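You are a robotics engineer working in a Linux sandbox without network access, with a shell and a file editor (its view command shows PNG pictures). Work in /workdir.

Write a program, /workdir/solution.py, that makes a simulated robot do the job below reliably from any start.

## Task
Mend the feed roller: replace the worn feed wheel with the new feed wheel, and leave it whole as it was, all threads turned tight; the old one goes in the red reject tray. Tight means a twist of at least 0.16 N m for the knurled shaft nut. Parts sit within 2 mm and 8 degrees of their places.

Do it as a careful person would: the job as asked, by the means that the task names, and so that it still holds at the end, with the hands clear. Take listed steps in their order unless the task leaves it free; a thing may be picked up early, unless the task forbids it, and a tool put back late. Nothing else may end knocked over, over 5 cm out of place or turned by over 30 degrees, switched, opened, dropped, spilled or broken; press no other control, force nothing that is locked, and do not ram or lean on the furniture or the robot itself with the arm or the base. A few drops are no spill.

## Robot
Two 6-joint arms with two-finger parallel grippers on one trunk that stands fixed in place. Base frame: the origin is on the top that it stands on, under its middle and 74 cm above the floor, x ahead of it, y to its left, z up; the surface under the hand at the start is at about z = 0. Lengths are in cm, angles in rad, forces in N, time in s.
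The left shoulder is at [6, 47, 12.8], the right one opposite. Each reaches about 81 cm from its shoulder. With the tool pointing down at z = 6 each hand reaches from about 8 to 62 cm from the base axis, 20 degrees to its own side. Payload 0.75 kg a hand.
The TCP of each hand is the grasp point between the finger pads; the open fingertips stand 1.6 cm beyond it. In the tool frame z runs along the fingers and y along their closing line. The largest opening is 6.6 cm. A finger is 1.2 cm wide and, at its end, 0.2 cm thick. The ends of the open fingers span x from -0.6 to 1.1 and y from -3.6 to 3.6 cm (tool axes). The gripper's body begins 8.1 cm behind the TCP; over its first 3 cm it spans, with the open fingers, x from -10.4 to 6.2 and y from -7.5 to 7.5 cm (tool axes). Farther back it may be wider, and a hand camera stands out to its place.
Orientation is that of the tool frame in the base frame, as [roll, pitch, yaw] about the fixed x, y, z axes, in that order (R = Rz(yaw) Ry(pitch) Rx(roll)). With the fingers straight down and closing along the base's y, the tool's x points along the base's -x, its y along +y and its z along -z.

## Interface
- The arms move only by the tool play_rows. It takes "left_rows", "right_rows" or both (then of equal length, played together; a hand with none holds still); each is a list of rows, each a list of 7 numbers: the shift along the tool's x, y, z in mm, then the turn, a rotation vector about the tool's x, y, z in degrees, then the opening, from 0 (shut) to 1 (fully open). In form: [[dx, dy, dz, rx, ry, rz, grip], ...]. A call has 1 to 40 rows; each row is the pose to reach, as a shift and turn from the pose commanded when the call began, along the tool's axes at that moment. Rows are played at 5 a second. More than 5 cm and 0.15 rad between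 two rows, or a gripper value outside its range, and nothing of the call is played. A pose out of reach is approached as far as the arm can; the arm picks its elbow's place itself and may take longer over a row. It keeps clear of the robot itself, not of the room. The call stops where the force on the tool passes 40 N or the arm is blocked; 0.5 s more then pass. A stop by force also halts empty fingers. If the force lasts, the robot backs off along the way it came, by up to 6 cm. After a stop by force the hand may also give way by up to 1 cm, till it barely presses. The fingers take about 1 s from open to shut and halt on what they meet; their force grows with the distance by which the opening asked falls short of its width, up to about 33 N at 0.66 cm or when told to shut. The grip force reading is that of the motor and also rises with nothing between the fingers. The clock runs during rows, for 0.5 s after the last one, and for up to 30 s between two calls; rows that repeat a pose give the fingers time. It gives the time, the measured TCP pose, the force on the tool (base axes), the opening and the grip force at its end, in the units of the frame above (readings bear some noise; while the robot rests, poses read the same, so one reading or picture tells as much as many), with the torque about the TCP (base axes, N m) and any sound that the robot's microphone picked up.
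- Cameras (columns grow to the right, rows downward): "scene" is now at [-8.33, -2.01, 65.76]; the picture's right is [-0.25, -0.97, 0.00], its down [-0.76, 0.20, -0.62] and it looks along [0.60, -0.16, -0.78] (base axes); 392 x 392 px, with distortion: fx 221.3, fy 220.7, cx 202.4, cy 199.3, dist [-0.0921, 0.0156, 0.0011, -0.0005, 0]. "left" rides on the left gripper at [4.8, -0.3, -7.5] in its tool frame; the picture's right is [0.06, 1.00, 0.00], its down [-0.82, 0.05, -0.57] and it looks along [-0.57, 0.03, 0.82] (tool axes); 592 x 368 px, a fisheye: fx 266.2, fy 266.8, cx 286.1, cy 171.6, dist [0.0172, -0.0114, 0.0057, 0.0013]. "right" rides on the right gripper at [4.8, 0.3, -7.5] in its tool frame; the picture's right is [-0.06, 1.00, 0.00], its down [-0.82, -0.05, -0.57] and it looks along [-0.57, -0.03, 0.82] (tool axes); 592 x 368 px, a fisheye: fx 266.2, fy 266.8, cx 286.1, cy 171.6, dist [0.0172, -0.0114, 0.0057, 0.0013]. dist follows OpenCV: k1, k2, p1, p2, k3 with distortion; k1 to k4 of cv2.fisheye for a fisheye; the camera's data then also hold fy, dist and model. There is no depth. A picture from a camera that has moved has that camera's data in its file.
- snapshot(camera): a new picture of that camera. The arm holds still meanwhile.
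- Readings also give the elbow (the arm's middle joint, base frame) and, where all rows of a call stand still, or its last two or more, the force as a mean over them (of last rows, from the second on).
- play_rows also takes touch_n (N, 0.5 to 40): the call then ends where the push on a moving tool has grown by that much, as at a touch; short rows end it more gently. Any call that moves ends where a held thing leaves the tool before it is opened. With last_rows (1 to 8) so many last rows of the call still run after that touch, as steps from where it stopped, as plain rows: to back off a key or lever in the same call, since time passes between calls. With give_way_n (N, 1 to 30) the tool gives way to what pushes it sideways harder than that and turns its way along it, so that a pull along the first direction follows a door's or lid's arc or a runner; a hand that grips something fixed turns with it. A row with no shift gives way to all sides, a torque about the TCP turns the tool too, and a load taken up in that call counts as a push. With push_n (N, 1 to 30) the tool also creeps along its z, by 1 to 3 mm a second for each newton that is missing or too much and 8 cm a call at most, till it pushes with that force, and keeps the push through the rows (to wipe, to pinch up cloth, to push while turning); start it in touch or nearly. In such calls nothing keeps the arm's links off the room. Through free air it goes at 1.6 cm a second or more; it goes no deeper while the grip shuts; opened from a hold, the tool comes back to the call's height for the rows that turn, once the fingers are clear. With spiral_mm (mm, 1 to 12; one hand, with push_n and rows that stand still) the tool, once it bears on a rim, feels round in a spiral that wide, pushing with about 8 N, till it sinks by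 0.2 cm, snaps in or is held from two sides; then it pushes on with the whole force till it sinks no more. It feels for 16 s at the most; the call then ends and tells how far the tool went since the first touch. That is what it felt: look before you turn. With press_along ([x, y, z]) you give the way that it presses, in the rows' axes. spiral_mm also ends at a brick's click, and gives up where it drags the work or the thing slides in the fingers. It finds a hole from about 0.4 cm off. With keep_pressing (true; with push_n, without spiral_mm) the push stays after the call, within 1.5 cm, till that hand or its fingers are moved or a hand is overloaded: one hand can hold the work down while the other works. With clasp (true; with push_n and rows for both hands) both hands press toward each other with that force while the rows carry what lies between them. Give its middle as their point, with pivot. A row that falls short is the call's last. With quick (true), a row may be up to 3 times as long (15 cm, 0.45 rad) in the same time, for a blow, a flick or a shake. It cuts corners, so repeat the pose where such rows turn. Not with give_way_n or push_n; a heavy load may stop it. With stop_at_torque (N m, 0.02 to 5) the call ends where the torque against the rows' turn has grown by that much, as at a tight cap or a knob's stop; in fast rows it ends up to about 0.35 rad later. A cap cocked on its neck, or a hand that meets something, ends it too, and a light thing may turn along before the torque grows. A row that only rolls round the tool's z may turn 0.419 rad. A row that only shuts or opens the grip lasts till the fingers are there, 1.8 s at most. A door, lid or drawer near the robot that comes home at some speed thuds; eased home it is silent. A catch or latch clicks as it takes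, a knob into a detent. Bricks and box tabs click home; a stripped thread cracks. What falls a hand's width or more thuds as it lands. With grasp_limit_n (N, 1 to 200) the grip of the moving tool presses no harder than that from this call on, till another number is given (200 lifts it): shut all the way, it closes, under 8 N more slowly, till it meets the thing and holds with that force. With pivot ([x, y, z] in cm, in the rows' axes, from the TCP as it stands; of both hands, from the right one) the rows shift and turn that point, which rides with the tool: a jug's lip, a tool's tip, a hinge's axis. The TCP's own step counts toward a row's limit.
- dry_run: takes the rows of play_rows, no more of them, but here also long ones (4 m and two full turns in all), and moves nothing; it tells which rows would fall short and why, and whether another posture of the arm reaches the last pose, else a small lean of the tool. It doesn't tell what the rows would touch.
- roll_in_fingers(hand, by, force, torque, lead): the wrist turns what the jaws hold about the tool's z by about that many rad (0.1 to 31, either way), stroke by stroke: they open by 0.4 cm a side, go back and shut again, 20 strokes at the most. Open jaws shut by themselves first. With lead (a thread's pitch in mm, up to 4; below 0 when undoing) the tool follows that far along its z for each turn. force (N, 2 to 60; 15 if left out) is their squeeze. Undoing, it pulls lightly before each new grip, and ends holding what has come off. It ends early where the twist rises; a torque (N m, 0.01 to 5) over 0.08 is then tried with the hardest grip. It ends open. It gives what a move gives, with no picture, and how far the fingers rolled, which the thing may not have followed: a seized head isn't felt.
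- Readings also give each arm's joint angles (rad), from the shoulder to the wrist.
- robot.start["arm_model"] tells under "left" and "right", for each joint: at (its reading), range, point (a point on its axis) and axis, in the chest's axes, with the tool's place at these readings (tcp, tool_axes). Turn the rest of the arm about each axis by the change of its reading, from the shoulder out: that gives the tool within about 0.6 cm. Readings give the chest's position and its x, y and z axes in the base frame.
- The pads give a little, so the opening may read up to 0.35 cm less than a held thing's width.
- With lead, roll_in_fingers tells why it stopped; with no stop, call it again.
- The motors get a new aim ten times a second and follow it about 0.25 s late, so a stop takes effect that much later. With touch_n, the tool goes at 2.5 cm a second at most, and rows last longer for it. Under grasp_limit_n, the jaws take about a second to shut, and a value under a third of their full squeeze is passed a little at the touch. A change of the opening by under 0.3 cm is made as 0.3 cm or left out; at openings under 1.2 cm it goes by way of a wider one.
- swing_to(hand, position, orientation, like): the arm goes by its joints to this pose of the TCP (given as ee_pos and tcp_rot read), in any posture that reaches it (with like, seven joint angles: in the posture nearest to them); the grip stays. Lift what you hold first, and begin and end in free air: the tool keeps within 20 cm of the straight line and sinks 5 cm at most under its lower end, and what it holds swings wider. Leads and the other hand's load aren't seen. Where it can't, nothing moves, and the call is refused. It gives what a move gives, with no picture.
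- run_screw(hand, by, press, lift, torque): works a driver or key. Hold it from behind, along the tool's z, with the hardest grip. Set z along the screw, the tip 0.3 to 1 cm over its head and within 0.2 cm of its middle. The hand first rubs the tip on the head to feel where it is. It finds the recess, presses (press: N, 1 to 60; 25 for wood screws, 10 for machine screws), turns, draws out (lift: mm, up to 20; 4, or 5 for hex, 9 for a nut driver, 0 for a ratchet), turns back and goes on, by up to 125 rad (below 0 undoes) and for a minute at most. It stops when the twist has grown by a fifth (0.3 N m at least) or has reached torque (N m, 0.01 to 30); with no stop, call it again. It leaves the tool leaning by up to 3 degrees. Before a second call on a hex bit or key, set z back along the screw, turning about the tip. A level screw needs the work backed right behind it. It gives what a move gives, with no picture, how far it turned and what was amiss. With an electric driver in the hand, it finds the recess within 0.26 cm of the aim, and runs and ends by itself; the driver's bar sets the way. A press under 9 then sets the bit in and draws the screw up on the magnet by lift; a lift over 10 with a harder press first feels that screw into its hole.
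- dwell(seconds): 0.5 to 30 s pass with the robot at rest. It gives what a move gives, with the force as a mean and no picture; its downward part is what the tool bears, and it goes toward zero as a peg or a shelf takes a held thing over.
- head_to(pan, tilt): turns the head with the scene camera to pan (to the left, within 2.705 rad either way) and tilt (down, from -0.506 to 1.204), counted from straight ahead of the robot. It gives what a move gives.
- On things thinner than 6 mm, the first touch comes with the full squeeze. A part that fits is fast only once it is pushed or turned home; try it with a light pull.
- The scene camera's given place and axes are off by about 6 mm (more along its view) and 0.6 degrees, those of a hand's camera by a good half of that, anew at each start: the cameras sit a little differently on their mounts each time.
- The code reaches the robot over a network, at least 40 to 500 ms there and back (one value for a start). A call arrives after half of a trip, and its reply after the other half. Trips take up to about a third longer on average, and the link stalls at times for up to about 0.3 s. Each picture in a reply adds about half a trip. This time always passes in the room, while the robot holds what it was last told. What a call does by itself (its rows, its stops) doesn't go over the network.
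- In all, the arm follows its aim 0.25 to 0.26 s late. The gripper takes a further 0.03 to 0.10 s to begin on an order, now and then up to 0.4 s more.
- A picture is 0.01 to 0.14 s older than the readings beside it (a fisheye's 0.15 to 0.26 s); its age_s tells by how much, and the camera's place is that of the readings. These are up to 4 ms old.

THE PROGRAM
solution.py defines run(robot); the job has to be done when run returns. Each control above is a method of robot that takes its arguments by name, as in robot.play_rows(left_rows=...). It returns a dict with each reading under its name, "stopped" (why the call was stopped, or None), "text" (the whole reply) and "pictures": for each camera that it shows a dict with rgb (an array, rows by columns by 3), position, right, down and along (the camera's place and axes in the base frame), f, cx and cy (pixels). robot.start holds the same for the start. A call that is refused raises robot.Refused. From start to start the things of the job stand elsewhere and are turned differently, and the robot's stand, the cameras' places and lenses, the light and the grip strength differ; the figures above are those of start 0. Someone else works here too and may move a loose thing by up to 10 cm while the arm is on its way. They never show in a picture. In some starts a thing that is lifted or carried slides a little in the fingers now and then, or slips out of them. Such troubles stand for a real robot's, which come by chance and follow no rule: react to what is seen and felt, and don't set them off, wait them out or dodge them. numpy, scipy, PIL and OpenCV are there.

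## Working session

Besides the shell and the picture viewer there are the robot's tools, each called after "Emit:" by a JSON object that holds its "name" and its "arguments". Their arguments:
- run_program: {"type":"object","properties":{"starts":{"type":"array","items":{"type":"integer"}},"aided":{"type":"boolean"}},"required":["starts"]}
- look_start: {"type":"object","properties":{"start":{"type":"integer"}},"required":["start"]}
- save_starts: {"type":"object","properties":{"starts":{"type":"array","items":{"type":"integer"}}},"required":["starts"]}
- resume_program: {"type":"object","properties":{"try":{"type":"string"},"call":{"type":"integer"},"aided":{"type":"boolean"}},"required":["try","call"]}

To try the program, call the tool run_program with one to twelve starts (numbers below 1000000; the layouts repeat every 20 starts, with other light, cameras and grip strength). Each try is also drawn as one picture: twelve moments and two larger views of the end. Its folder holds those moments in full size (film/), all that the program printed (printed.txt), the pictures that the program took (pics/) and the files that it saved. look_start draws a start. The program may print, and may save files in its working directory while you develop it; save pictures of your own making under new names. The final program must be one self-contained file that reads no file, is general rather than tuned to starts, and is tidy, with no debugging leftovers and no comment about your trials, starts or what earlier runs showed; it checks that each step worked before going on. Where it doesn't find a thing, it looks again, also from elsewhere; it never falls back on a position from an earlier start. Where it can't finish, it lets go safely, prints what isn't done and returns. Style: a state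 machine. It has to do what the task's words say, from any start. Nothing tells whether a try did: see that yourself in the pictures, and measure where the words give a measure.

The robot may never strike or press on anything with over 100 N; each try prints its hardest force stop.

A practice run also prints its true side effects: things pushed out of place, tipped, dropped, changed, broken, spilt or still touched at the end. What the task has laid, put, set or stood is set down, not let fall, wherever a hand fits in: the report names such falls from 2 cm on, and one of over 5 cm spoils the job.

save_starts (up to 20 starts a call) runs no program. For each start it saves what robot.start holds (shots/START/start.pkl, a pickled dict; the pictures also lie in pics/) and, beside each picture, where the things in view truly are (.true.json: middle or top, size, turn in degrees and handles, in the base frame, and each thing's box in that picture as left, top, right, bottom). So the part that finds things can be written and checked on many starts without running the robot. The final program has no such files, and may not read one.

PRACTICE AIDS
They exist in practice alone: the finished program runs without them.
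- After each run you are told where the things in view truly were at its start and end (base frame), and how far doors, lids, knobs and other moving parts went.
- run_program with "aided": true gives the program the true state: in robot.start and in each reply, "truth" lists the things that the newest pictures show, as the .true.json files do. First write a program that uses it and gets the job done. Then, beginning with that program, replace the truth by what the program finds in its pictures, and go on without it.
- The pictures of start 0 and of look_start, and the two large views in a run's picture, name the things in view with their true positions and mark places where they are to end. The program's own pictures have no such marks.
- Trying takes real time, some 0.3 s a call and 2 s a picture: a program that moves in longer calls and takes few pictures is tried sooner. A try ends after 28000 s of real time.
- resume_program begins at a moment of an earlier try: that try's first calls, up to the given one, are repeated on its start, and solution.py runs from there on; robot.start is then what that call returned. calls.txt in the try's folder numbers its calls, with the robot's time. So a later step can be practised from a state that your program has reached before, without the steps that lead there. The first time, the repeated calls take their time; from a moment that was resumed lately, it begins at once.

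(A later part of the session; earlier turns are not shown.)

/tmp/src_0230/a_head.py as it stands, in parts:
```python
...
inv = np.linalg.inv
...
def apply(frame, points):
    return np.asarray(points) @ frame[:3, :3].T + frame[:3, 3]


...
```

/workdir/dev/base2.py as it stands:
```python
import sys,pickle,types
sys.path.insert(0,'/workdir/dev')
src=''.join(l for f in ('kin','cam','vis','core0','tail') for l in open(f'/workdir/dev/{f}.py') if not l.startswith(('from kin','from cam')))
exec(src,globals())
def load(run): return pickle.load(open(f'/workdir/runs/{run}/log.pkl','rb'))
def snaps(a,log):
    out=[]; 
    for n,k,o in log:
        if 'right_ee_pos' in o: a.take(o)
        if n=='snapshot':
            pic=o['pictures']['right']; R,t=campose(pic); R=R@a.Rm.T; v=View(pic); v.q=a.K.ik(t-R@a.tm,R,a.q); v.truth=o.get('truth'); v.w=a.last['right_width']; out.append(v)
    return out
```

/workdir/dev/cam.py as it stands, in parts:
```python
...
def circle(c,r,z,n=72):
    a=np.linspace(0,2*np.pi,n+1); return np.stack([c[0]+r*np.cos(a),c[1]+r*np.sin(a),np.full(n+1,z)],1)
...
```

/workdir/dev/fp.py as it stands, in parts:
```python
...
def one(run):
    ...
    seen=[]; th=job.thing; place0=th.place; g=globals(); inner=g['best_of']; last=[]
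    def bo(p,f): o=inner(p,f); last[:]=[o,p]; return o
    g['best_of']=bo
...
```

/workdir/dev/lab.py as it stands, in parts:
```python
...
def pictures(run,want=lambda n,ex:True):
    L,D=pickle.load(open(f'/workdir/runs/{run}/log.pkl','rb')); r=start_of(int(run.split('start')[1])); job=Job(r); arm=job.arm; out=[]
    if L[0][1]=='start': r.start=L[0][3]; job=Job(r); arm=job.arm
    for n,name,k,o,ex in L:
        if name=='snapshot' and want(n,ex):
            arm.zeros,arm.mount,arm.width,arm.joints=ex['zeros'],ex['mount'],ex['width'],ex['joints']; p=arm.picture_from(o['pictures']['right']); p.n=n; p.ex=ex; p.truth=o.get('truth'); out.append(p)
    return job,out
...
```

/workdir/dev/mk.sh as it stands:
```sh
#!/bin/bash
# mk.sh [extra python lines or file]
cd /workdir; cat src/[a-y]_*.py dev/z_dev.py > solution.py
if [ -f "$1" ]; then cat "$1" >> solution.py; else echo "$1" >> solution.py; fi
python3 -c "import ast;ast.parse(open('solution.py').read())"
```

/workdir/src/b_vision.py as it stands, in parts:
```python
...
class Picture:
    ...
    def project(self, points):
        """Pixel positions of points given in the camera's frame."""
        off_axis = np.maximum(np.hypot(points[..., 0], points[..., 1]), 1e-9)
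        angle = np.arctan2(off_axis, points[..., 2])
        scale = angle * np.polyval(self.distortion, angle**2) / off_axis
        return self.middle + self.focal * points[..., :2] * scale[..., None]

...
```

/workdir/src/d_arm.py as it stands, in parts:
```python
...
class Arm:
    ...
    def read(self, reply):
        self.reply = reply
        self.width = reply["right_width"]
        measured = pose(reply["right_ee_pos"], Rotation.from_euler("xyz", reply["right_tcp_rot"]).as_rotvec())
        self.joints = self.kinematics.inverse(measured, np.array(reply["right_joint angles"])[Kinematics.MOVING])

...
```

```bash
cd /workdir && sed -n 1,300p src/f_job.py
```

```text
# ---------------------------------------------------------------- the job

GAP = 1.7               # how much wider than a part the fingers open
STROKE = 5.0            # the wrist's turn in one stroke at the nut
NUT_FREE = SHAFT_TOP + NUT.half     # the nut's height as it leaves its thread
TIGHT = 0.30            # the twist to be read at the nut: 0.16 N m, the wrist's friction and a margin
PATIENCE = 12           # how often a step is begun with one thing
TURNS = np.radians(np.arange(-160, 161, 20))
LEANS = np.radians(np.arange(-42, 43, 7))

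# Views over the bench: the TCP's distance and direction from the shoulder, and the hand's turn and lean.
OVERVIEWS = [(30, 35, -75, 0), (30, 55, 75, 0), (22, 45, 0, 0), (41, 45, 0, 5),
             (38, 20, 0, 0), (38, 68, 0, 0), (42, 35, -60, 0), (42, 55, 60, 0)]
# Views of the roller: the TCP's distance from the shaft and its height, and the hand's turn.
ROLLER_VIEWS = [(7, 26, 55), (8, 19, 0), (3, 27, 0), (7, 24, -85), (9, 18, -45), (7, 26, -45), (2, 24, -35)]


class State(Enum):
    FIND_ROLLER = auto()
    CALIBRATE = auto()
    SURVEY = auto()
    CHOOSE = auto()
    SEARCH = auto()
    UNSCREW = auto()
    TAKE_OFF = auto()
    PARK = auto()
    DISCARD = auto()
    FETCH = auto()
    TURN_OVER = auto()
    PUT_ON = auto()
    SCREW_ON = auto()
    RUN_DOWN = auto()
    TIGHTEN = auto()
    INSPECT = auto()
    GIVE_UP = auto()
    WITHDRAW = auto()
    DONE = auto()


AFTER_SETBACK = {State.FIND_ROLLER: State.FIND_ROLLER, State.CALIBRATE: State.FIND_ROLLER,
                 State.GIVE_UP: State.WITHDRAW, State.WITHDRAW: State.DONE}


class Job:
    """The state machine. Each state is a method that returns the next; after a setback, CHOOSE starts
    afresh from where the things are known to be."""

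    def __init__(self, robot):
        self.arm = Arm(robot)
        self.kinematics = self.arm.kinematics
        self.scene = Scene(self.arm)
        self.home = self.arm.tool
        self.pictures = [self.arm.picture_from(robot.start["pictures"]["right"])]
        self.state = State.FIND_ROLLER
        self.visits = Counter()
        self.trouble = None     # the last setback
        self.thing = None       # the thing being dealt with
        self.hold = None        # its pose in the tool's frame while it is held
        self.span = 0.0         # the fingers' opening as they gripped it
        self.misses = 0         # the setbacks since then

    def run(self):
        while self.state is not State.DONE:
            self.state = self.step()
        self.report()

    def step(self):
        self.visits[self.state, self.thing] += 1
        if self.state is not State.CHOOSE and self.visits[self.state, self.thing] > PATIENCE:
            return State.GIVE_UP
        try:
            return getattr(self, self.state.name.lower())()
        except (Setback, self.arm.robot.Refused, np.linalg.LinAlgError) as trouble:
            self.trouble = str(trouble)
            self.misses += 1
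            return AFTER_SETBACK.get(self.state, State.CHOOSE)

    def report(self):
        undone = [f"{part} is not home on the shaft" for part in self.scene.stack if part.where is not Where.SEATED]
        if self.scene.worn.where is not Where.TRAY:
            undone.append("the worn wheel is not in the reject tray")
        print(f"Not done: {'; '.join(undone)}. Last setback: {self.trouble}." if undone else "The roller is mended.")

    def favoured_turn(self):
        """The hand's turn to be preferred; it differs each time that a step is begun again."""
        return rad((0, 70, -70, 140, -140)[(self.visits[self.state, self.thing] - 1) % 5])

    # ------------------------------------------------------------ moving and looking

    def move(self, *poses, **options):
        done = self.arm.move(*poses, **options)
        self.check_held()
        return done

    def travel(self, target, width=None):
        """Goes up, across and down to a pose."""
        if self.hold is None and self.arm.opening == 0:
            self.arm.grip(self.arm.width + GAP)
        rise = self.kinematics.overhead(self.arm.aim)
        if not self.arm.anchored and self.move(rise):
            self.arm.anchor()
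        if not self.move(rise, self.kinematics.overhead(target), target, width=width):
            raise Setback("the arm was stopped on its way")

    def look(self):
        picture = self.arm.look()
        self.check_held()
        self.scene.take_in(picture)
        return picture

    def look_from(self, view):
        self.travel(view, FULL_OPENING)
        return self.look()

    def overviews(self):
        return [hand_pose(apply(upright(*self.kinematics.shoulder[:2], HIGH, rad(bearing)), (distance, 0, 0)),
                          rad(bearing + turn), rad(lean)) for distance, bearing, turn, lean in OVERVIEWS]

    def facing(self, place, distance, height, turn):
        """The tool's pose at a distance before a place, with the camera looking toward it."""
        yaw = self.kinematics.bearing(place[:3, 3]) + turn
        return hand_pose(apply(upright(*place[:2, 3], height, yaw), (-distance, 0, 0)), yaw)

    def view_of(self, place, heights):
        """A pose for looking at a place, from as low as there is room for."""
        options = []
        for distance, height in [(6, low) for low in (*heights, CRUISE, HIGH)] + [(16, CRUISE)]:
            for turn in TURNS:
                wanted = self.facing(place, distance, height, turn)
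                tool = self.kinematics.above(wanted, 0)
                cost = 0.08 * height + 0.3 * abs(turn - self.favoured_turn()) + 0.1 * (distance + apart(tool, wanted))
                options.append((cost, tool))
        return self.scene.roomiest(options, FULL_OPENING)

    def examine(self, thing, place):
        """Has a close look for a thing at a place, and tells whether it is there."""
        picture = self.look_from(self.view_of(place, (11, 15, 19) if thing.kind.round else ()))
        return self.scene.recognise(picture, thing, place)

    def examine_shaft(self, part):
        view = self.facing(self.scene.roller, 7, 20, 0.4 * self.favoured_turn() - rad(25))
        return self.scene.find_on_shaft(self.look_from(view), part)

    # ------------------------------------------------------------ holding

    def shut(self, width):
        self.arm.grip(0)
        if not -0.55 < self.arm.width - width < 0.2:
            self.thing.where = Where.LOST
            raise Setback(f"{self.thing} was not gripped")

    def begin_hold(self):
        self.hold = best_way_up(self.thing.kind, inv(self.arm.tool) @ self.thing.place)
        self.thing.where, self.span, self.misses = Where.HAND, self.arm.width, 0

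    def end_hold(self, where=Where.LOST):
        self.thing.place, self.thing.where, self.hold = self.arm.tool @ self.hold, where, None

    def check_held(self):
        if self.hold is not None and self.arm.width < self.span - 0.65:
            self.end_hold()
            raise Setback(f"{self.thing} slipped from the fingers")

    def measure_hold(self, picture):
        """Finds the part's pose in the fingers anew, as it may have slid, and tells whether that worked."""
        kind, to_camera = self.thing.kind, inv(self.arm.mount)
        fit = fit_thing(picture, kind, to_camera @ self.hold, (0.3, 0.3, 0.3, 0.03, 0.03))
        for slide in (0.0, 0.5):
            other = fit_thing(picture, kind, to_camera @ shifted(self.hold, slide * UP), (0.4, 0.4, 0.4, 0.1, 0.1),
                              (14, 9, 5, 3, 2, 2))
            fit = other if other.count > 1.1 * fit.count else fit
        if fit.support > 0.5:
            self.hold = self.arm.mount @ keyed(picture, kind, fit.pose)
        return fit.support > 0.5

    def held_well(self):
        return self.misses < 2 and tilt_of(DOWN @ self.hold) < rad(4 if self.thing.kind is NUT else 12)

    def carrying(self, place):
        """The tool's pose that brings the held part to a place."""
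        return place @ inv(self.hold)

    def foot(self):
        """The height of the held part's lowest point."""
        place = self.arm.tool @ self.hold
        return place[2, 3] - self.thing.kind.height_at(tilt_of(place))

    # ------------------------------------------------------------ states: finding things

    def find_roller(self):
        first = 4 * ((self.visits[self.state, None] - 1) % 2)
        for view in self.overviews()[first:first + 4]:
            self.travel(view, FULL_OPENING)
            self.pictures.append(self.arm.look())
        if not self.scene.find_roller(self.pictures):
            raise Setback("the feed roller was not found")
        return State.CALIBRATE

    def calibrate(self):
        """Sights the roller from several sides, and sees which of its wheels is the worn one."""
        seen = []
        for distance, height, turn in ROLLER_VIEWS:
            self.travel(self.facing(self.scene.roller, distance, height, rad(turn)))
            self.pictures.append(self.arm.look())
            if self.scene.sight_roller(self.pictures[-1], (24, 16, 10, 6, 3, 2) if len(seen) < 3 else (10, 6, 3, 2)):
                seen.append(self.pictures[-1])
        if len(seen) < 5:
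            raise Setback("the feed roller could not be measured")
        self.scene.find_worn(seen)
        return State.SURVEY

    def survey(self):
        """Maps the bench from the pictures so far, and sees where to look for the tray and the new wheel."""
        for picture in self.pictures:
            self.scene.take_in(self.arm.placed(picture))
        for thing in self.scene.things:
            if thing.where is Where.LOST:
                self.scene.guess(self.pictures, thing)
        self.pictures = []
        return State.CHOOSE

    def likely_places(self, thing):
        """Yields where a thing was last, then what the views about that place and over the bench suggest."""
        last, views, tried = thing.place, self.overviews(), []
        if last is not None:
            yield last
            with contextlib.suppress(Setback):
                views.insert(0, self.view_of(last, ()))
        for view in views:
            for lead in self.scene.leads(self.look_from(view), thing):
                if all(apart(lead, other) > 3 for other in tried):
                    tried.append(lead)
                    yield lead

    def search(self):
        """Looks for a lost thing: on the shaft if it was lost there, and then wherever it may lie."""
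        thing, last = self.thing, self.thing.place
        if last is not None and last[2, 3] > 5 and apart(last, self.scene.roller) < 10 and self.examine_shaft(thing):
            return State.CHOOSE
        for place in self.likely_places(thing):
            with contextlib.suppress(Setback):
                if self.examine(thing, place):
                    return State.CHOOSE
        raise Setback(f"{thing} was not found")

    # ------------------------------------------------------------ states: what comes next

    def due(self):
        """The part whose turn it is: the topmost down to the worn wheel, then the lowest that is missing."""
        scene = self.scene
        if scene.worn.where is Where.SEATED:
            return max((part for part in scene.things if part.where is Where.SEATED), key=lambda part: part.seat)
        if scene.worn.where is not Where.TRAY:
            return scene.worn
        return next((part for part in scene.stack if part.where is not Where.SEATED), None)

    def choose(self):
        if self.hold is not None:
            if self.thing.kind in RIGHTED:
                return State.TURN_OVER if tilt_of(DOWN @ self.hold) > rad(30) else State.PARK
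            if self.thing is not self.due() or not self.held_well():
                return State.PARK
            if self.thing is self.scene.worn:
                return State.DISCARD if self.scene.tray.lying else State.PARK
            return State.SCREW_ON if self.thing.kind is NUT else State.PUT_ON
        amiss = [thing for where in (Where.LOST, Where.HANGING, Where.ASTRAY)
                 for thing in self.scene.things if thing.where is where]
        self.thing = amiss[0] if amiss else self.due()
        if self.thing is None:
            return State.INSPECT
        if self.thing.where is Where.LOST:
            return State.SEARCH
        if self.thing.lying:
            return State.FETCH
        return State.UNSCREW if self.thing.kind is NUT else State.TAKE_OFF

    # ------------------------------------------------------------ states: on the bench

    def grasp_for(self, part):
        """The grasp of a lying part with the most room, and its width: across the part and its teeth's tips, or
        else by its faces. One that is upturned is taken aslant."""
        kind, place = part.kind, part.place
        slant = LEANS[-1] if kind in RIGHTED else 0.0
        ahead, axis, across, by_faces = self.kinematics.bearing(place[:3, 3]), place[:3, 2], [], []
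        first = yaw_of(place) + math.pi / 2 if tilt_of(place) < FLAT else math.atan2(axis[1], axis[0])
        for yaw in first + np.arange(0, 2 * math.pi - 0.01, kind.repeat or rad(15)):
            cost = 0.25 * abs(wrap(yaw - ahead) - self.favoured_turn())
            for lean in LEANS:
                tool = grasp_pose(kind, place, yaw, lean)
                if abs(tool[:3, 1] @ axis) < 0.15:
                    crooked = tilt_of(DOWN @ best_way_up(kind, inv(tool) @ place))
                    across.append((cost + 3 * abs(crooked - slant), tool))
                elif abs(tool[:3, 1] @ axis) > 0.97:
                    by_faces.append((cost + abs(lean), tool))
        try:
            return self.scene.roomiest(across, kind.width + GAP, part), kind.width
        except Setback:
            return self.scene.roomiest(by_faces, 2 * kind.half + GAP, part), 2 * kind.half
```

```bash
cd /workdir && sed -n 301,600p src/f_job.py; cat dev/z_dev.py
```

```text
    def fetch(self):
        """Takes a lying part up from the bench."""
        part, kind, place = self.thing, self.thing.kind, self.thing.place
        part.where = Where.LOST
        grasp, width = self.grasp_for(part)
        self.travel(self.kinematics.above(grasp, APPROACH), width + GAP)
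        picture, edge_on = self.look(), width != kind.width
        if part.gone_in(picture) if edge_on else not self.scene.confirm(picture, part) or part.kind is not kind:
            raise Setback(f"{part} does not lie as it did")
        grasp = shifted(grasp, (part.place - place)[:3, 3])
        if not self.move(self.kinematics.above(grasp, 3), grasp, stride=0.8, touch_n=20.0):
            part.where = Where.LOST
            raise Setback(f"the hand met something over {part}")
        self.arm.settle(0.12)
        self.shut(width)
        self.begin_hold()
        self.move(self.kinematics.above(grasp, 3), stride=1.0)
        return State.CHOOSE

    def standing(self, tool, point):
        """A pose of the tool, shifted so that the held part stands on a point."""
        place = tool @ self.hold
        return shifted(tool, point + self.thing.kind.height_at(tilt_of(place)) * UP - place[:3, 3])

    def hover_over(self, spots, floor, gap, tilt=0.0):
        """Brings the held part over the best of some spots, and gives the tool's pose that stands it there."""
        askew = {lean: abs(tilt_of(hand_pose(UP, 0, lean) @ self.hold) - tilt) for lean in LEANS}
        options = []
        for cost, spot_point in spots:
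            point = np.r_[spot_point, floor]
            for turn in TURNS:
                for lean in LEANS:
                    tool = self.standing(hand_pose(point, self.kinematics.bearing(point) + turn, lean), point)
                    options.append((cost + 0.2 * abs(turn) + 0.1 * abs(lean) + 5 * askew[lean], tool))
        tool = self.scene.roomiest(options, self.span + gap)
        point = np.r_[(tool @ self.hold)[:2, 3], floor]
        self.travel(self.kinematics.above(tool, APPROACH))
        self.measure_hold(self.look())
        return self.standing(tool, point)

    def set_down(self, tool, floor, gap):
        """Lowers the held part and lets go of it, unless it meets something too soon. Tells whether it did."""
        if self.move(self.kinematics.above(tool, 4), shifted(tool, 1.2 * UP), stride=1.2, touch_n=20.0):
            self.move(shifted(tool, -0.2 * UP), stride=0.3, touch_n=20.0)
        if self.foot() > floor + 0.6:
            return False
        self.end_hold()
        self.arm.grip(self.arm.width + gap)
        self.move(self.kinematics.above(tool, 4), self.kinematics.above(tool, APPROACH), stride=1.5)
        self.thing.place = upright(*self.thing.place[:2, 3], floor + self.thing.kind.half, yaw_of(self.thing.place))
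        self.scene.confirm(self.look(), self.thing)
        return True

    def park(self):
        """Sets the held part down on a free spot of the bench."""
        tool = self.hover_over(self.scene.parking_spots(), 0.0, GAP)
        if not self.set_down(tool, 0.0, GAP):
            self.scene.bench.block(tool)
            raise Setback(f"{self.thing} met something on its way down")
        return State.CHOOSE

    def turn_over(self):
        """Stands the held part on its edge, from where the next grip lays it on its other face. The sprocket
        cannot stand so: it is dragged over its edge, and swivels between loosened pads."""
        part, kind = self.thing, self.thing.kind
        tool = self.hover_over(self.scene.parking_spots(), 0.0, GAP, tilt=math.pi / 2)
        way = 2 * unit((tool @ self.hold)[:3, 2] * (1, 1, 0))
        self.move(shifted(tool, 2 * UP - way), shifted(tool, -0.2 * UP - way), stride=0.4)
        if self.foot() > 0.6:
            self.scene.bench.block(tool)
            raise Setback(f"{part} met something on its way down")
        if kind is UPTURNED_SPROCKET:
            self.arm.grip(0, force=12.0)
            self.move(shifted(tool, -0.6 * UP - way), shifted(tool, -1.0 * UP + way), stride=0.25)
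        self.end_hold()
        part.kind, part.place = RIGHTED[kind], part.place @ DOWN
        self.arm.grip(self.span + GAP)
        self.move(self.kinematics.above(self.arm.aim, APPROACH), stride=1.5)
        return State.CHOOSE

    def discard(self):
        """Sets the worn wheel down in the tray."""
        tool = self.hover_over(self.scene.tray_spots(), TRAY_FLOOR, GAP / 2)
        if not self.scene.tray.lying or not self.set_down(tool, TRAY_FLOOR, GAP / 2):
            self.scene.tray.where = Where.LOST
            raise Setback("the tray is no longer where it was")
        return State.CHOOSE

    # ------------------------------------------------------------ states: at the shaft

    def lift_off(self):
        """Lifts the held part clear of the shaft, or else lets go of it."""
        if not self.move(shifted(self.arm.aim, (SHAFT_TOP + 1 - self.foot()) * UP), stride=0.5):
            if self.foot() < SHAFT_TOP + 0.3:
                self.end_hold()
            raise Setback(f"{self.thing} did not come off the shaft")

    def take_off(self):
        """Takes the topmost part off the shaft."""
        part, kind = self.thing, self.thing.kind
        part.place = self.scene.on_shaft(part.place[2, 3])
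        yaw = self.kinematics.bearing(part.place[:3, 3]) + 0.3 * self.favoured_turn() - rad(40)
        grasp = grasp_pose(kind, part.place, yaw)
        self.travel(shifted(grasp, max(2.5, SHAFT_TOP + TIP + 1.5 - grasp[2, 3]) * UP), kind.width + GAP)
        if not self.move(grasp, stride=0.8):
            part.where = Where.LOST
            raise Setback(f"the hand met something over {part}")
        self.arm.settle(0.08)
        self.shut(kind.width)
        self.begin_hold()
        self.lift_off()
        return State.CHOOSE

    def lined_up(self, height, turn):
        """The held part's pose on the shaft's axis at which it fits, with the hand turned about so far."""
        place, period = self.scene.on_shaft(height), self.thing.kind.period
        wanted = self.kinematics.bearing(place[:3, 3]) + turn - yaw_of(self.carrying(place) @ DOWN)
        return place @ upright(0, 0, 0, period * round(wanted / period) if period else wanted)

    def hover_over_shaft(self, turn):
        """Brings the held part over the shaft and measures both; gives its pose as it meets the shaft's end."""
        kind = self.thing.kind
        self.travel(self.carrying(self.lined_up(SHAFT_TOP + 1.5 + kind.half, turn)))
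        picture = self.look()
        if not self.measure_hold(picture) or not self.held_well():
            raise Setback(f"{self.thing} is not held well")
        self.scene.sight_roller(picture.hiding([(picture.tool @ self.hold, kind.solids)]))
        place = self.lined_up(SHAFT_TOP + kind.half, turn)
        self.move(self.carrying(shifted(place, 0.5 * UP)), stride=0.4)
        return place

    def pass_step(self, place, level):
        """Lowers the held part past a step of the shaft; where it bears on it, it feels round for the way in."""
        def at(x=0.0, y=0.0, yaw=0.0):
            return self.carrying(shifted(place, (x, y, level - 0.55 - SHAFT_TOP)) @ upright(0, 0, 0, yaw))
        self.move(at(), stride=0.3)
        for radius, twist in ((0.35, rad(5)), (0.5, rad(9))):
            for rows in np.arange(1, 37).reshape(3, 12):
                if self.foot() < level - 0.27:
                    return True
                widths = radius * np.sqrt(rows / 36)
                self.move(*map(at, widths * np.cos(0.9 * rows), widths * np.sin(0.9 * rows),
                               twist * np.sin(rows * math.pi / 2)))
        return self.foot() < level - 0.27

    def put_on(self):
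        """Lowers the held part down the shaft onto its seat."""
        part, kind = self.thing, self.thing.kind
        place = self.hover_over_shaft(0.3 * self.favoured_turn() - rad(25))
        if all(self.pass_step(place, level) for level in STEPS if level > part.seat):
            self.move(self.carrying(shifted(place, (part.seat - 0.25 - place[2, 3]) * UP)), stride=0.35)
        if self.foot() > part.seat - kind.half + 0.6:
            self.lift_off()
            raise Setback(f"{part} did not go down the shaft")
        self.end_hold()
        self.arm.grip(kind.width + GAP)
        self.move(self.kinematics.overhead(self.arm.aim), stride=1.2)
        self.examine_shaft(part)
        return State.CHOOSE

    # ------------------------------------------------------------ states: the nut

    def grip_nut(self, turn):
        """Takes hold of the nut on the shaft anew, on the wrist's axis and with the hand turned so far."""
        arm, place = self.arm, self.scene.on_shaft(self.thing.place[2, 3])
        grasp = grasp_pose(NUT, place, self.kinematics.bearing(place[:3, 3]) + turn) @ pose((PAD, 0, 0))
        if arm.anchored and arm.opening == 0 and apart(arm.tool, grasp) < 1:
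            arm.grip(NUT.width + GAP)
            arm.roll(-turn - arm.goal[5], rate=0.4)
        else:
            self.travel(shifted(grasp, 2.5 * UP), NUT.width + GAP)
        self.move(grasp, stride=0.6)
        arm.settle(0.1)
        self.shut(NUT.width)

    def turn_nut(self, angle, **options):
        """Turns the gripped nut, clockwise for a positive angle, and tells whether it turned all the way."""
        before = self.arm.joints[5]
        done = self.arm.roll(angle, **options)
        height = self.thing.place[2, 3] - PITCH * (self.arm.joints[5] - before) / (2 * math.pi)
        self.thing.place, self.thing.where = self.scene.on_shaft(min(height, NUT_FREE)), Where.HANGING
        return done

    def follows_pull(self):
        """Pulls lightly at the held nut, and tells whether it comes along."""
        before = self.arm.tool
        for lift, least in ((0.6, 0.1), (0.5, 0.4)):
            self.move(shifted(self.arm.aim, lift * UP), stride=0.2)
            if self.arm.tool[2, 3] - before[2, 3] < least:
                self.move(before, stride=0.4)
                return False
        return True

    def unscrew(self):
        """Undoes the nut stroke by stroke, till it follows a light pull."""
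        self.scene.tight = False
        for _ in range(12):
            self.grip_nut(-STROKE / 2)
            self.turn_nut(-STROKE, rate=0.3)
            if self.thing.place[2, 3] > NUT_FREE - 0.12:
                self.begin_hold()
                if self.follows_pull():
                    self.lift_off()
                    return State.CHOOSE
                self.thing.where, self.hold = Where.HANGING, None
        self.thing.where = Where.LOST
        raise Setback("the nut did not come off")

    def screw_on(self):
        """Sets the nut on the shaft's end, and turns it till its thread has caught."""
        pressed = shifted(self.hover_over_shaft(STROKE / 2), -0.3 * UP)
        self.arm.settle(0.07)
        self.move(self.carrying(pressed), stride=0.2)
        self.move(*[self.carrying(pressed @ upright(0, 0, 0, -turn)) for turn in np.linspace(0, STROKE, 41)[1:]],
                  turn=0.13)
        if self.follows_pull():
            self.thing.kind = UPTURNED_NUT if self.misses > 0 else NUT      # its two faces look alike
            raise Setback("the nut's thread did not catch")
        self.end_hold(Where.HANGING)
        self.thing.place = self.scene.on_shaft(NUT_FREE - PITCH * STROKE / (2 * math.pi))
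        return State.RUN_DOWN

    def run_down(self):
        """Turns the nut down stroke by stroke, till the twist rises at its seat."""
        nut, binds = self.thing, 0
        while nut.place[2, 3] > nut.seat - 0.4 and binds < 2:
            self.grip_nut(STROKE / 2)
            if not self.turn_nut(STROKE, rate=0.2 if nut.place[2, 3] > nut.seat + 0.2 else 0.13, stop_at_torque=0.12):
                if nut.place[2, 3] < nut.seat + 0.25:
                    return State.TIGHTEN
                binds += 1
        nut.where = Where.LOST
        raise Setback("the nut did not run down")

    def tighten(self):
        """Turns the nut on in small steps till it is tight, and sees that it sits at its height."""
        if self.arm.joints[5] > 2.0:
            self.grip_nut(0.0)
        twists = [0.0]
        while twists[-1] < TIGHT and len(twists) < 17:
            self.turn_nut(0.05, rate=0.025)
            twists.append(self.arm.twist())
        if twists[-1] < TIGHT and min(twists[-3:]) < 0.75 * TIGHT:
            return State.RUN_DOWN
        self.scene.tight, self.thing.where = True, Where.LOST
        self.examine_shaft(self.thing)
        return State.CHOOSE

    # ------------------------------------------------------------ states: the end

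    def inspect(self):
        """Makes sure that the worn wheel still lies in the tray."""
        worn = self.scene.worn
        self.examine(worn, worn.place)
        return State.WITHDRAW if worn.where is Where.TRAY and self.scene.tray.lying else State.CHOOSE

    def give_up(self):
        """Sets down what the hand holds: on a free spot, or else on what is beneath it."""
        if self.hold is not None:
            with contextlib.suppress(Setback):
                self.park()
        if self.hold is not None:
            self.move(shifted(self.arm.aim, -self.foot() * UP), stride=0.5, touch_n=15.0)
            self.end_hold()
        return State.WITHDRAW

    def withdraw(self):
        self.travel(self.home, FULL_OPENING)
        return State.DONE


def run(robot):
    Job(robot).run()


# ================= development harness (not part of the final program)
import pickle as _pk, sys as _s, types as _t, time as _time, traceback as _tb
np.set_printoptions(precision=2, suppress=True, linewidth=200)
_J = {}
def _say(*a):
    if 'out' in _J: print(_J['n'], *a, file=_J['out'], flush=True)
def _truth(kind, near):
    T = _J.get('truth') or []; job = _J['job']
    key = {'nut': 'shaft nut', 'worn feed wheel': 'worn'}.get(kind.name.replace('upturned ', ''), kind.name.replace('upturned ', ''))
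    c = [t for t in T if key in t['name'] and 'centre' in t and (kind is WORN_WHEEL or 'worn' not in t['name'])]
    if not c or 'base' not in _J: return ''
    rel = inv(job.scene.roller) @ near
    t = min(c, key=lambda t: norm(np.array(t['centre']) - _J['base'] - rel[:3, 3]))
    return f"err {rel[:3,3] - (np.array(t['centre']) - _J['base'])} yawerr {math.degrees(wrap(yaw_of(rel) - rad(t['yaw'] + 90), kind.period)) if kind.period else 0:.1f} ttilt {t['tilt']}"
def _rel(W):
    rel = inv(_J['job'].scene.roller) @ W
    return f"{rel[:3,3]} yaw {math.degrees(yaw_of(rel)):.1f} tilt {math.degrees(tilt_of(rel)):.1f}"
def _held():
    job = _J['job']; r = job.arm.reply; s = f"F {r['right_wrist_force']} Mz {r['right_moment'][2]} w {r['right_width']} {'STOP' if r['stopped'] else ''}"
    if job.hold is None: return s
    W = job.arm.tool @ job.hold
    return f"part {_rel(W)} {s} {_truth(job.thing.kind, W)}"
def _after(cls, name, f):
    inner = getattr(cls, name)
    def g(self, *a, **k):
        o = inner(self, *a, **k)
        if 'out' in _J: f(self, o, *a, **k)
        return o
    setattr(cls, name, g)
_best_of = best_of
def best_of(p, fits):
    o = _best_of(p, fits); top = sorted(fits, key=lambda f: -f.count * f.support)[:2]
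    if 'out' in _J: _say('  fits', [f'{f.kind.name} {f.support:.2f}/{f.count}/{f.share:.2f}/L{f.kind.likeness(p, f.pose):.2f}' for f in top], 'NONE' if o is None else _rel(p.camera @ o.pose) + ' ' + _truth(o.kind, p.camera @ o.pose))
    return o
_after(Calibration, 'add', lambda c, o, fit, joints=None: joints is not None and _say(f'  sight {fit.support:.2f} {fit.count}'))
_after(Scene, 'sight_roller', lambda s, o, *a: o or _say('  sight FAILED'))
_after(Job, 'measure_hold', lambda j, o, p: _say('  hold', o, j.hold[:3, 3], f'crooked {math.degrees(tilt_of(DOWN @ j.hold)):.1f}', _held()))
_after(Job, 'pass_step', lambda j, o, place, level: _say('  step', level, o, _held()))
_after(Job, 'follows_pull', lambda j, o: _say('  pull', o, _held()))
_after(Job, 'turn_nut', lambda j, o, angle, **k: abs(angle) > 1 and _say('  stroke', o, f'{j.thing.place[2,3]:.2f} j6 {j.arm.joints[5]:.2f}', _held(), _truth(NUT, j.thing.place)))
_after(Arm, 'twist', lambda a, o: _say(f'  twist {o:.3f} j6 {a.joints[5]:.2f} w {a.width}'))
_after(Job, 'shut', lambda j, o, w: j.state.name in ('FETCH', 'TAKE_OFF') and _say('  shut', _held()))
def _room(s, o, options, width, taken=None):
    k = s.arm.kinematics; cost = [c for c, t in options if t is o][0]
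    _say(f"  plan {o[:3,3]} turn {math.degrees(wrap(k.heading(o) - k.bearing(o[:3,3]))):.0f} lean {math.degrees(tilt_of(DOWN @ o)):.0f} cost {cost:.2f} room {s.surroundings(taken).gauge()(k.sweep(o, width)):.2f}")
_after(Scene, 'roomiest', _room)
def _wrap_end():
    inner = Job.end_hold
    def g(self, *a): _say('  end_hold', _held()); return inner(self, *a)
    Job.end_hold = g
    take = Scene.take_in
    def h(self, p):
        v = {t: t.kind.absence(p, inv(p.camera) @ t.place) for t in self.things if t.lying}
        for t, a in v.items():
            if a > 0.5 * t.kind.gone: _say('  absence', t, f'{a:.2f}', _truth(t.kind, t.place))
        take(self, p)
    Scene.take_in = h
_wrap_end()
class _Rec:
    def __init__(s, robot): s._r = robot; s.start = robot.start; s.Refused = robot.Refused
    def __getattr__(s, name):
        def f(**k):
            o = getattr(s._r, name)(**k); _J['n'] += 1
            if 'truth' in o: _J['truth'] = o['truth']
            job = _J.get('job'); ex = {}
            if job is not None: ex = dict(state=job.state.name, part=job.thing and job.thing.kind.name, hold=job.hold, zeros=job.arm.zeros.copy(), mount=job.arm.mount, roller=job.scene.roller, goal=job.arm.goal.copy(), command=job.arm.command.copy(), width=job.arm.width, joints=job.arm.joints.copy(), things=[(t.kind.name, t.where.name, t.place, t.seat) for t in job.scene.things])
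            if o.get('stopped'): _say('  STOP', o['stopped'][:110])
            for x in o:
                if 'sound' in x or 'heard' in x: _say('  SOUND', o[x])
            _J['log'].append((_J['n'], name, k, {x: y for x, y in o.items() if x != 'text' or o.get('stopped')}, ex)); return o
        return f
class _Pick(_pk.Pickler):
    def persistent_id(s, o):
        if isinstance(o, Kind): return [k for k, v in globals().items() if v is o][0]
        if isinstance(o, _Rec): return 'robot'
        if isinstance(o, (State, Where)): return f'{type(o).__name__}.{o.name}'
class _Unpick(_pk.Unpickler):
    def persistent_load(s, i): return _J['rec'] if i == 'robot' else eval(i)
def run(robot):
    rec = _Rec(robot); _J.clear(); _J.update(n=0, log=[], rec=rec, truth=robot.start.get('truth'), out=open('dev.txt', 'w')); t0 = _time.time(); notes = []
    if RESUME:
        job, _J['n'], b = _Unpick(open(f'/workdir/runs/{RESUME[0]}/ck_{RESUME[1]}.pkl', 'rb')).load()
        if b is not None: _J['base'] = b
    else:
        job = Job(rec); _J['log'].append((0, 'start', {}, robot.start, {}))
    _J['job'] = job; inner = Job.step
    def step(self):
        if 'base' not in _J:
            for t in _J.get('truth') or []:
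                if 'shaft nut' in t['name'] and 'centre' in t: _J['base'] = np.r_[t['centre'][:2], 0]
        if self.state.name == 'CHOOSE' or self.state.name in ('RUN_DOWN', 'TIGHTEN'):
            with open(f"ck_{_J['n']}.pkl", 'wb') as f: _Pick(f).dump((self, _J['n'], _J.get('base')))
        if self.state.name != 'CHOOSE': _say(f"== {self.state.name} {self.thing or ''} t={self.arm.reply['time']} real={_time.time() - t0:.0f}")
        if self.state.name == 'SURVEY': _say('  cal', self.scene.calibration.values.round(3).tolist())
        if STOP and STOP(self): return State.DONE
        last, self.trouble, state = self.trouble, None, self.state
        o = inner(self)
        if self.trouble: _say('!! SETBACK', self.trouble); notes.append(f"{_J['n']}:{state.name}:{self.trouble}")
        self.trouble = self.trouble or last
        return o
    Job.step = step
    try:
        (EXPERIMENT or Job.run)(job)
    except Exception:
        print(_tb.format_exc()[-700:])
    finally:
        Job.step = inner
        print(f"calls {_J['n']} t={job.arm.reply['time']} real={_time.time() - t0:.0f}", *([] if EXPERIMENT else notes), sep='\n  ')
        _pk.dump((_J['log'], None), open('log.pkl', 'wb')); cv2.imwrite('bench.png', np.uint8(255 - 9 * job.scene.bench.heights)); _J.pop('out').close()
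RESUME = None; STOP = None; EXPERIMENT = None
_m = _t.ModuleType('sol'); _m.__dict__.update(globals()); _s.modules['sol'] = _m
for _v in list(globals().values()):
    if isinstance(_v, type) and _v.__module__ == __name__: _v.__module__ = 'sol'
```

```bash
cd /workdir && sed -i 's/def bo(p,f): o=inner(p,f); last\[:\]=\[o,p\]; return o/def bo(p,f):\n        o=inner(p,f)\n        if o is not None: last[:]=[o,p]\n        return o/' dev/fp.py && dev/mk.sh "" && time python dev/fp.py 037_start{24,26,27,28,29,30} 038_start{41,42,43,45,46,48} 2>&1 | tail -70
```

```text
037_start24 the spacer 
037_start26 the nut 
  97 ok [ 52.2 -11.3   0.7] tilt 0 camz 31 0.77/34/0.77/L1.00
037_start27 the bearing 
  203 ok [58.4 -8.3  0.5] tilt 0 camz 23 0.92/46/0.55/L0.93
  211 ok [58.5 -8.3  0.6] tilt 0 camz 27 0.89/33/0.39/L0.95
037_start28 the bearing 
037_start29 the nut 
  141 ok [ 40.6 -19.4   0.7] tilt 0 camz 31 0.81/17/0.38/L1.00
  152 ok [ 40.5 -19.5   0.7] tilt 0 camz 39 1.00/34/1.00/L1.00
  155 ok [ 40.5 -19.4   0.7] tilt 0 camz 31 0.74/28/0.74/L1.00
  168 ok [ 40.5 -19.4   0.7] tilt 0 camz 31 0.92/34/0.92/L1.00
  178 ok [ 40.6 -19.5   0.7] tilt 0 camz 31 0.95/35/0.95/L1.00
037_start30 the spacer 
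  149 ok [35.4 -0.9  0.8] tilt 0 camz 28 0.88/21/0.40/L0.99
  218 ok [35.3 -0.9  0.8] tilt 0 camz 19 0.78/38/0.78/L0.98
038_start41 the spacer 
038_start42 the bearing 
  134 ok [ 41.4 -18.2   0.6] tilt 0 camz 31 0.70/53/0.63/L0.94
  141 ok [ 41.4 -18.2   0.5] tilt 0 camz 26 0.96/81/0.96/L0.93
038_start43 the nut 
  211 ok [23.5  7.3  1.6] tilt 71 camz 23 0.61/25/0.61/L0.51
  217 ok [23.5  8.5  1.4] tilt 85 camz 18 0.85/45/0.85/L1.00
  225 ok [23.4  8.5  1.5] tilt 90 camz 18 1.00/52/1.00/L1.00
  229 ok [23.3  8.6  1.5] tilt 90 camz 18 0.94/47/0.94/L0.99
038_start45 the nut 
  148 ok [ 17.3 -34.3   1.5] tilt 90 camz 31 0.93/28/0.93/L1.00
  156 ok [ 17.3 -34.3   1.5] tilt 90 camz 18 0.96/23/0.96/L1.00
038_start46 the spacer 
  165 ok [33.2  1.5  1.5] tilt 90 camz 28 0.76/26/0.63/L0.43
  176 ok [33.1  1.4  1.5] tilt 90 camz 32 0.97/32/0.86/L0.47
  182 ok [33.1  1.3  1.5] tilt 90 camz 23 0.88/14/0.82/L0.63
  192 ok [32.9  1.3  1.5] tilt 90 camz 31 0.97/29/0.67/L0.78
  195 ok [33.1  1.3  1.5] tilt 90 camz 19 0.89/24/0.73/L0.67
  198 ok [33.1  1.4  1.5] tilt 90 camz 19 0.97/29/0.81/L0.61
  198 FALSE [37.4  8.   2. ] tilt 43 camz 19 0.82/28/0.68/L0.54
  207 ok [33.1  1.4  1.5] tilt 90 camz 19 0.94/47/0.94/L0.89
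038_start48 the spacer 
  529 ok [ 55.6 -12.2   1.5] tilt 90 camz 31 0.70/19/0.70/L0.88
  592 ok [ 55.6 -12.2   1.5] tilt 90 camz 31 0.85/23/0.85/L0.94
  645 ok [ 55.6 -12.2   1.5] tilt 90 camz 26 0.63/29/0.59/L0.98
  717 ok [ 55.5 -12.2   1.5] tilt 90 camz 22 0.92/49/0.92/L0.98
real	0m40.737s
user	1m5.715s
sys	0m2.376s
```

```bash
cd /workdir && cat dev/lab.py | head -60; cat > /tmp/q.py <<'E'
exec(open('/workdir/dev/lab.py').read())
_,P=pictures('038_start46',lambda n,ex:n==198)
p=P[0]
for t in p.truth: print(t['name'],t.get('centre'),t.get('tilt'))
img=p.rgb.astype(np.uint8).copy()
px=p.project(apply(inv(p.camera),np.array([[37.4,8,2.],[33.1,1.4,1.5]])))
for q in px: cv2.circle(img,tuple(np.int32(q)),30,(0,255,0),1)
cv2.imwrite('/tmp/a.png',cv2.resize(img[...,::-1],None,fx=1.6,fy=1.6))
E
python /tmp/q.py
```

```text
import pickle,glob,sys,time
for f in sorted(glob.glob('/workdir/src/[a-y]_*.py')): exec(compile(open(f).read(),f,'exec'),globals())
np.set_printoptions(precision=3,suppress=True,linewidth=200)
OLD={}; OLD['__name__']='__main__'; exec(open('/workdir/dev/base2.py').read(),OLD)
def T4(R,t): T=np.eye(4); T[:3,:3]=R; T[:3,3]=t; return T
def oldviews(run,ck):
    a=OLD['resume'](None,'014_start0',250); V=OLD['snaps'](a,OLD['load'](run)); out=[]
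    for v in V:
        p=Picture(v.pic); p.cam=T4(*a.cam(v.q)); tp,tR=a.pose(v.q); p.tool=T4(tR,tp); p.width=v.w; p.truth=v.truth; out.append(p)
    return a,out
def show(p,box=None,S=3,dbg=True):
    img=(255*(p.rgb/255)**0.7).astype(np.uint8); img=cv2.resize(img,None,fx=S,fy=S,interpolation=cv2.INTER_CUBIC)
    P=lambda q: tuple(np.round(((q+0.5)*S-0.5)*16).astype(int))
    if dbg and hasattr(p,'debug'):
        for px,n,d,f,c in zip(*p.debug):
            cv2.circle(img,P(px),16,(0,255,0) if c else (255,0,255) if f else (255,0,0),-1,cv2.LINE_AA,4)
            if f and not c: cv2.line(img,P(px),P(px+d*n),(255,0,255),1,cv2.LINE_AA,4)
    cs,_=cv2.findContours(cv2.resize((p.hidden>0.5).astype(np.uint8),None,fx=S,fy=S),cv2.RETR_LIST,cv2.CHAIN_APPROX_NONE); cv2.drawContours(img,cs,-1,(0,200,255),1)
    if box is not None: img=img[int(box[1]*S):int(box[3]*S),int(box[0]*S):int(box[2]*S)]
    return img
def sheet(ims,n,out='/tmp/a.png'):
    h=max(i.shape[0] for i in ims); w=max(i.shape[1] for i in ims); M=np.zeros((h*((len(ims)+n-1)//n),w*n,3),np.uint8)
    for k,i in enumerate(ims): M[k//n*h:k//n*h+i.shape[0],k%n*w:k%n*w+i.shape[1]]=i
    cv2.imwrite(out,M[...,::-1])
def rectify(p,T,z,half=3,S=80):
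    g=np.arange(-half,half,1/S)+0.5/S; P=np.stack([*np.meshgrid(g,g,indexing='ij'),np.full((len(g),len(g)),z)],-1)
    im=cv2.remap(p.rgb,p.project(apply(T,P)).astype('f'),None,cv2.INTER_CUBIC); return (255*(np.clip(im,0,255)/255)**0.7).astype(np.uint8)
def dev(*a): pass
class _R: pass
def start_of(s):
    r=_R(); r.start=pickle.load(open(f'/workdir/shots/{s%20}/start.pkl','rb')); return r
def pictures(run,want=lambda n,ex:True):
    L,D=pickle.load(open(f'/workdir/runs/{run}/log.pkl','rb')); r=start_of(int(run.split('start')[1])); job=Job(r); arm=job.arm; out=[]
    if L[0][1]=='start': r.start=L[0][3]; job=Job(r); arm=job.arm
    for n,name,k,o,ex in L:
        if name=='snapshot' and want(n,ex):
            arm.zeros,arm.mount,arm.width,arm.joints=ex['zeros'],ex['mount'],ex['width'],ex['joints']; p=arm.picture_from(o['pictures']['right']); p.n=n; p.ex=ex; p.truth=o.get('truth'); out.append(p)
    return job,out
def checkpoint(run,n):
    import types
    m=types.ModuleType('sol'); m.__dict__.update(globals()); sys.modules['sol']=m
    class U(pickle.Unpickler):
        def persistent_load(s,i): return _R() if i=='robot' else eval(i)
    return U(open(f'/workdir/runs/{run}/ck_{n}.pkl','rb')).load()[0]
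feed wheel [39.6, -14.5, 5.6] 0
wheel spacer [39.6, -14.5, 7.6] 0
feed wheel [34.6, -3.1, 1.2] 0
wheel spacer [33.4, 1.4, 1.4] 90
feed wheel [24.3, -4.1, 1.2] 0
ball bearing [22.3, -20.2, 0.6] 0
chain sprocket [28.2, -26.1, 0.8] 0
knurled shaft nut [26.1, -12.1, 0.7] 0
worn feed wheel [39.6, -14.5, 9.6] 0
red reject tray None None
housing rear flange [40.1, 17.5, 1.7] None
housing blank [33.1, 17.5, 1.9] 0
housing front flange [26.1, 17.5, 1.7] None
reject tray [42.2, -29.9, 1.5] 0
rail thumb nut [28.6, 41.5, 2.7] 0
terminal rail [34.1, 39.0, 3.1] 0
```

View /tmp/a.png

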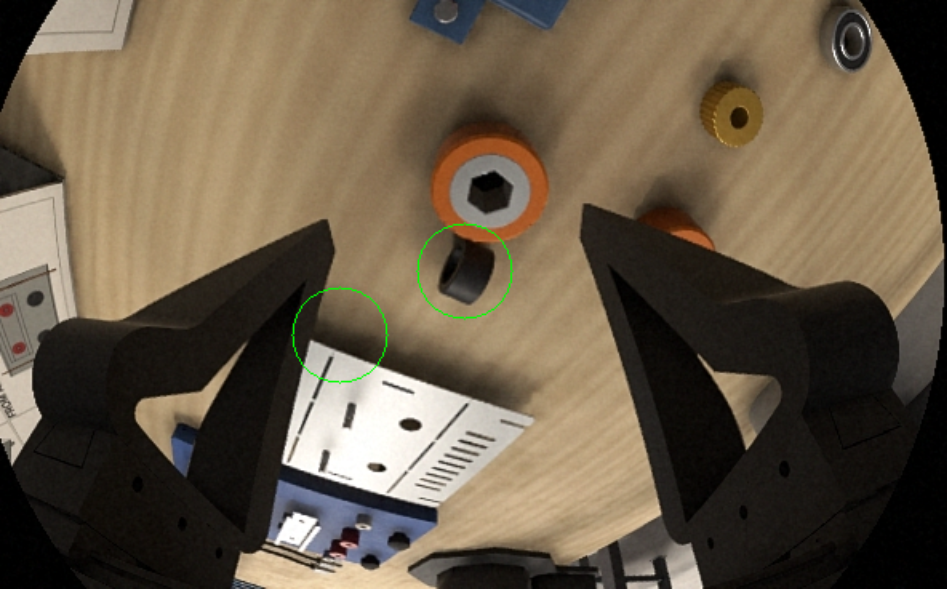

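```bash
cd /workdir && python dev/tilts.py 037 038 2>&1 | paste - - | tail -20; dev/mk.sh "RESUME=('040_start46',227)"; ls runs/040_start46/ck_*
```

```text
38_43:155 nut T90 z11 t90 e0.0 axis 11 	38_43:162 nut T90 z11 t90 e0.1 axis 9 
38_43:170 nut T90 z11 t90 e0.3 axis 9 	38_43:176 nut T90 z11 t90 e0.1 axis 10 
38_43:217 nut T90 z11 t85 e0.3 axis 165 	38_43:225 nut T90 z11 t90 e0.1 axis 166 
38_43:229 nut T90 z11 t90 e0.1 axis 167 	38_45:148 nut T90 z24 t90 e0.2 axis 126 
38_45:156 nut T90 z11 t90 e0.2 axis 124 	38_46:182 spacer T90 z15 t90 e0.2 axis 178 
38_46:195 spacer T90 z11 t90 e0.2 axis 178 	38_46:198 spacer T90 z11 t90 e0.1 axis 179 
38_46:207 spacer T90 z11 t90 e0.1 axis 1 	38_48:190 spacer T90 z11 NONE <<
38_48:193 spacer T90 z23 t90 e0.1 axis 66 	38_48:215 spacer T90 z11 t75 e0.4 axis 67 <<
38_48:256 spacer T90 z11 NONE <<	38_48:259 spacer T90 z24 t76 e0.3 axis 72 <<
38_48:288 spacer T90 z11 NONE <<	38_48:645 spacer T90 z19 t90 e0.1 axis 116 
38_48:717 spacer T90 z15 t90 e0.1 axis 117 	38_47:201 bearing T148 z15 t0 e0.8 axis 0 <<
38_47:204 bearing T148 z23 t0 e0.8 axis 0 <<	38_47:208 bearing T148 z11 t24 e0.1 axis 10 <<
38_47:299 bearing T28 z11 t25 e0.0 axis 47 	37_29:144 nut T0 z23 NONE <<
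84	
runs/040_start46/ck_195.pkl
runs/040_start46/ck_198.pkl
runs/040_start46/ck_210.pkl
runs/040_start46/ck_220.pkl
runs/040_start46/ck_223.pkl
runs/040_start46/ck_227.pkl
runs/040_start46/ck_231.pkl
runs/040_start46/ck_235.pkl
runs/040_start46/ck_239.pkl
runs/040_start46/ck_243.pkl
runs/040_start46/ck_246.pkl
runs/040_start46/ck_250.pkl
runs/040_start46/ck_254.pkl
runs/040_start46/ck_261.pkl
runs/040_start46/ck_271.pkl
runs/040_start46/ck_322.pkl
```

Emit:
{"name": "resume_program", "arguments": {"try": "040_start46", "call": 227, "aided": true}}

```text
start 46: the program ran to its end; ended at 904 s after 260 calls; force stops 0; side effects: none; picture: runs/041_start46/film.png
truly, at the start (base frame, cm): feed wheel middle [39.6, -14.5, 5.6], turned -90.0 degrees; wheel spacer middle [39.6, -14.5, 7.6], turned -90.0 degrees; feed wheel middle [34.6, -3.1, 1.2], turned 138.0 degrees; wheel spacer middle [39.6, -14.5, 11.6], turned -90.0 degrees; feed wheel middle [39.6, -14.5, 13.6], turned -90.0 degrees; chain sprocket middle [39.6, -14.5, 16.8], turned -90.0 degrees; knurled shaft nut middle [39.6, -14.5, 18.3], turned -90.0 degrees; worn feed wheel middle [39.6, -14.5, 9.6], turned -90.0 degrees; red reject tray top [42.2, -29.9, 0.4], turned -166.0 degrees; rail thumb nut middle [28.6, 41.5, 2.7], turned -90.0 degrees; terminal rail middle [34.1, 39.0, 3.1], turned -90.0 degrees; rail thumb nut middle [28.6, 36.5, 2.7], turned -90.0 degrees; housing end plate middle [40.6, 39.0, 3.4], turned -90.0 degrees; housing parts board middle [35.1, 39.0, 1.3], turned -90.0 degrees; cable grommet middle [23.9, 34.0, 2.7], turned -90.0 degrees; housing end plate middle [46.1, 39.0, 3.4], turned -90.0 degrees
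truly, at the end (base frame, cm): feed wheel middle [39.6, -14.5, 5.6], turned -90.0 degrees; wheel spacer middle [39.6, -14.5, 7.6], turned -90.0 degrees; feed wheel middle [39.6, -14.5, 9.6], turned -30.0 degrees; wheel spacer middle [39.7, -14.4, 11.6], turned 98.0 degrees; feed wheel middle [39.6, -14.5, 13.6], turned -91.0 degrees; chain sprocket middle [39.6, -14.5, 16.8], turned -90.0 degrees; knurled shaft nut middle [39.6, -14.5, 18.3], turned 53.0 degrees; worn feed wheel middle [42.1, -30.0, 1.6], turned -9.0 degrees; red reject tray top [42.2, -29.9, 0.4], turned -166.0 degrees; rail thumb nut middle [28.6, 41.5, 2.7], turned -90.0 degrees; terminal rail middle [34.1, 39.0, 3.1], turned -90.0 degrees; rail thumb nut middle [28.6, 36.5, 2.7], turned -90.0 degrees; housing end plate middle [40.6, 39.0, 3.4], turned -90.0 degrees; cable grommet middle [23.9, 34.0, 2.7], turned -90.0 degrees; housing parts board middle [35.1, 39.0, 1.3], turned -90.0 degrees; reject tray middle [42.2, -29.9, 1.5], turned -166.0 degrees
truly, parts that move: housing front flange turns from 0 (shut) to 110 (open) degrees: -0 at the start, -0 to -0 on the way, -0 at the end; housing rear flange turns from 0 (shut) to 110 (open) degrees: -0 at the start, -0 to -0 on the way, -0 at the end
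The roller is mended.
calls 487 t=903.8 real=448
  288:PUT_ON:the feed wheel did not go down the shaft
  299:PUT_ON:the feed wheel did not go down the shaft
```

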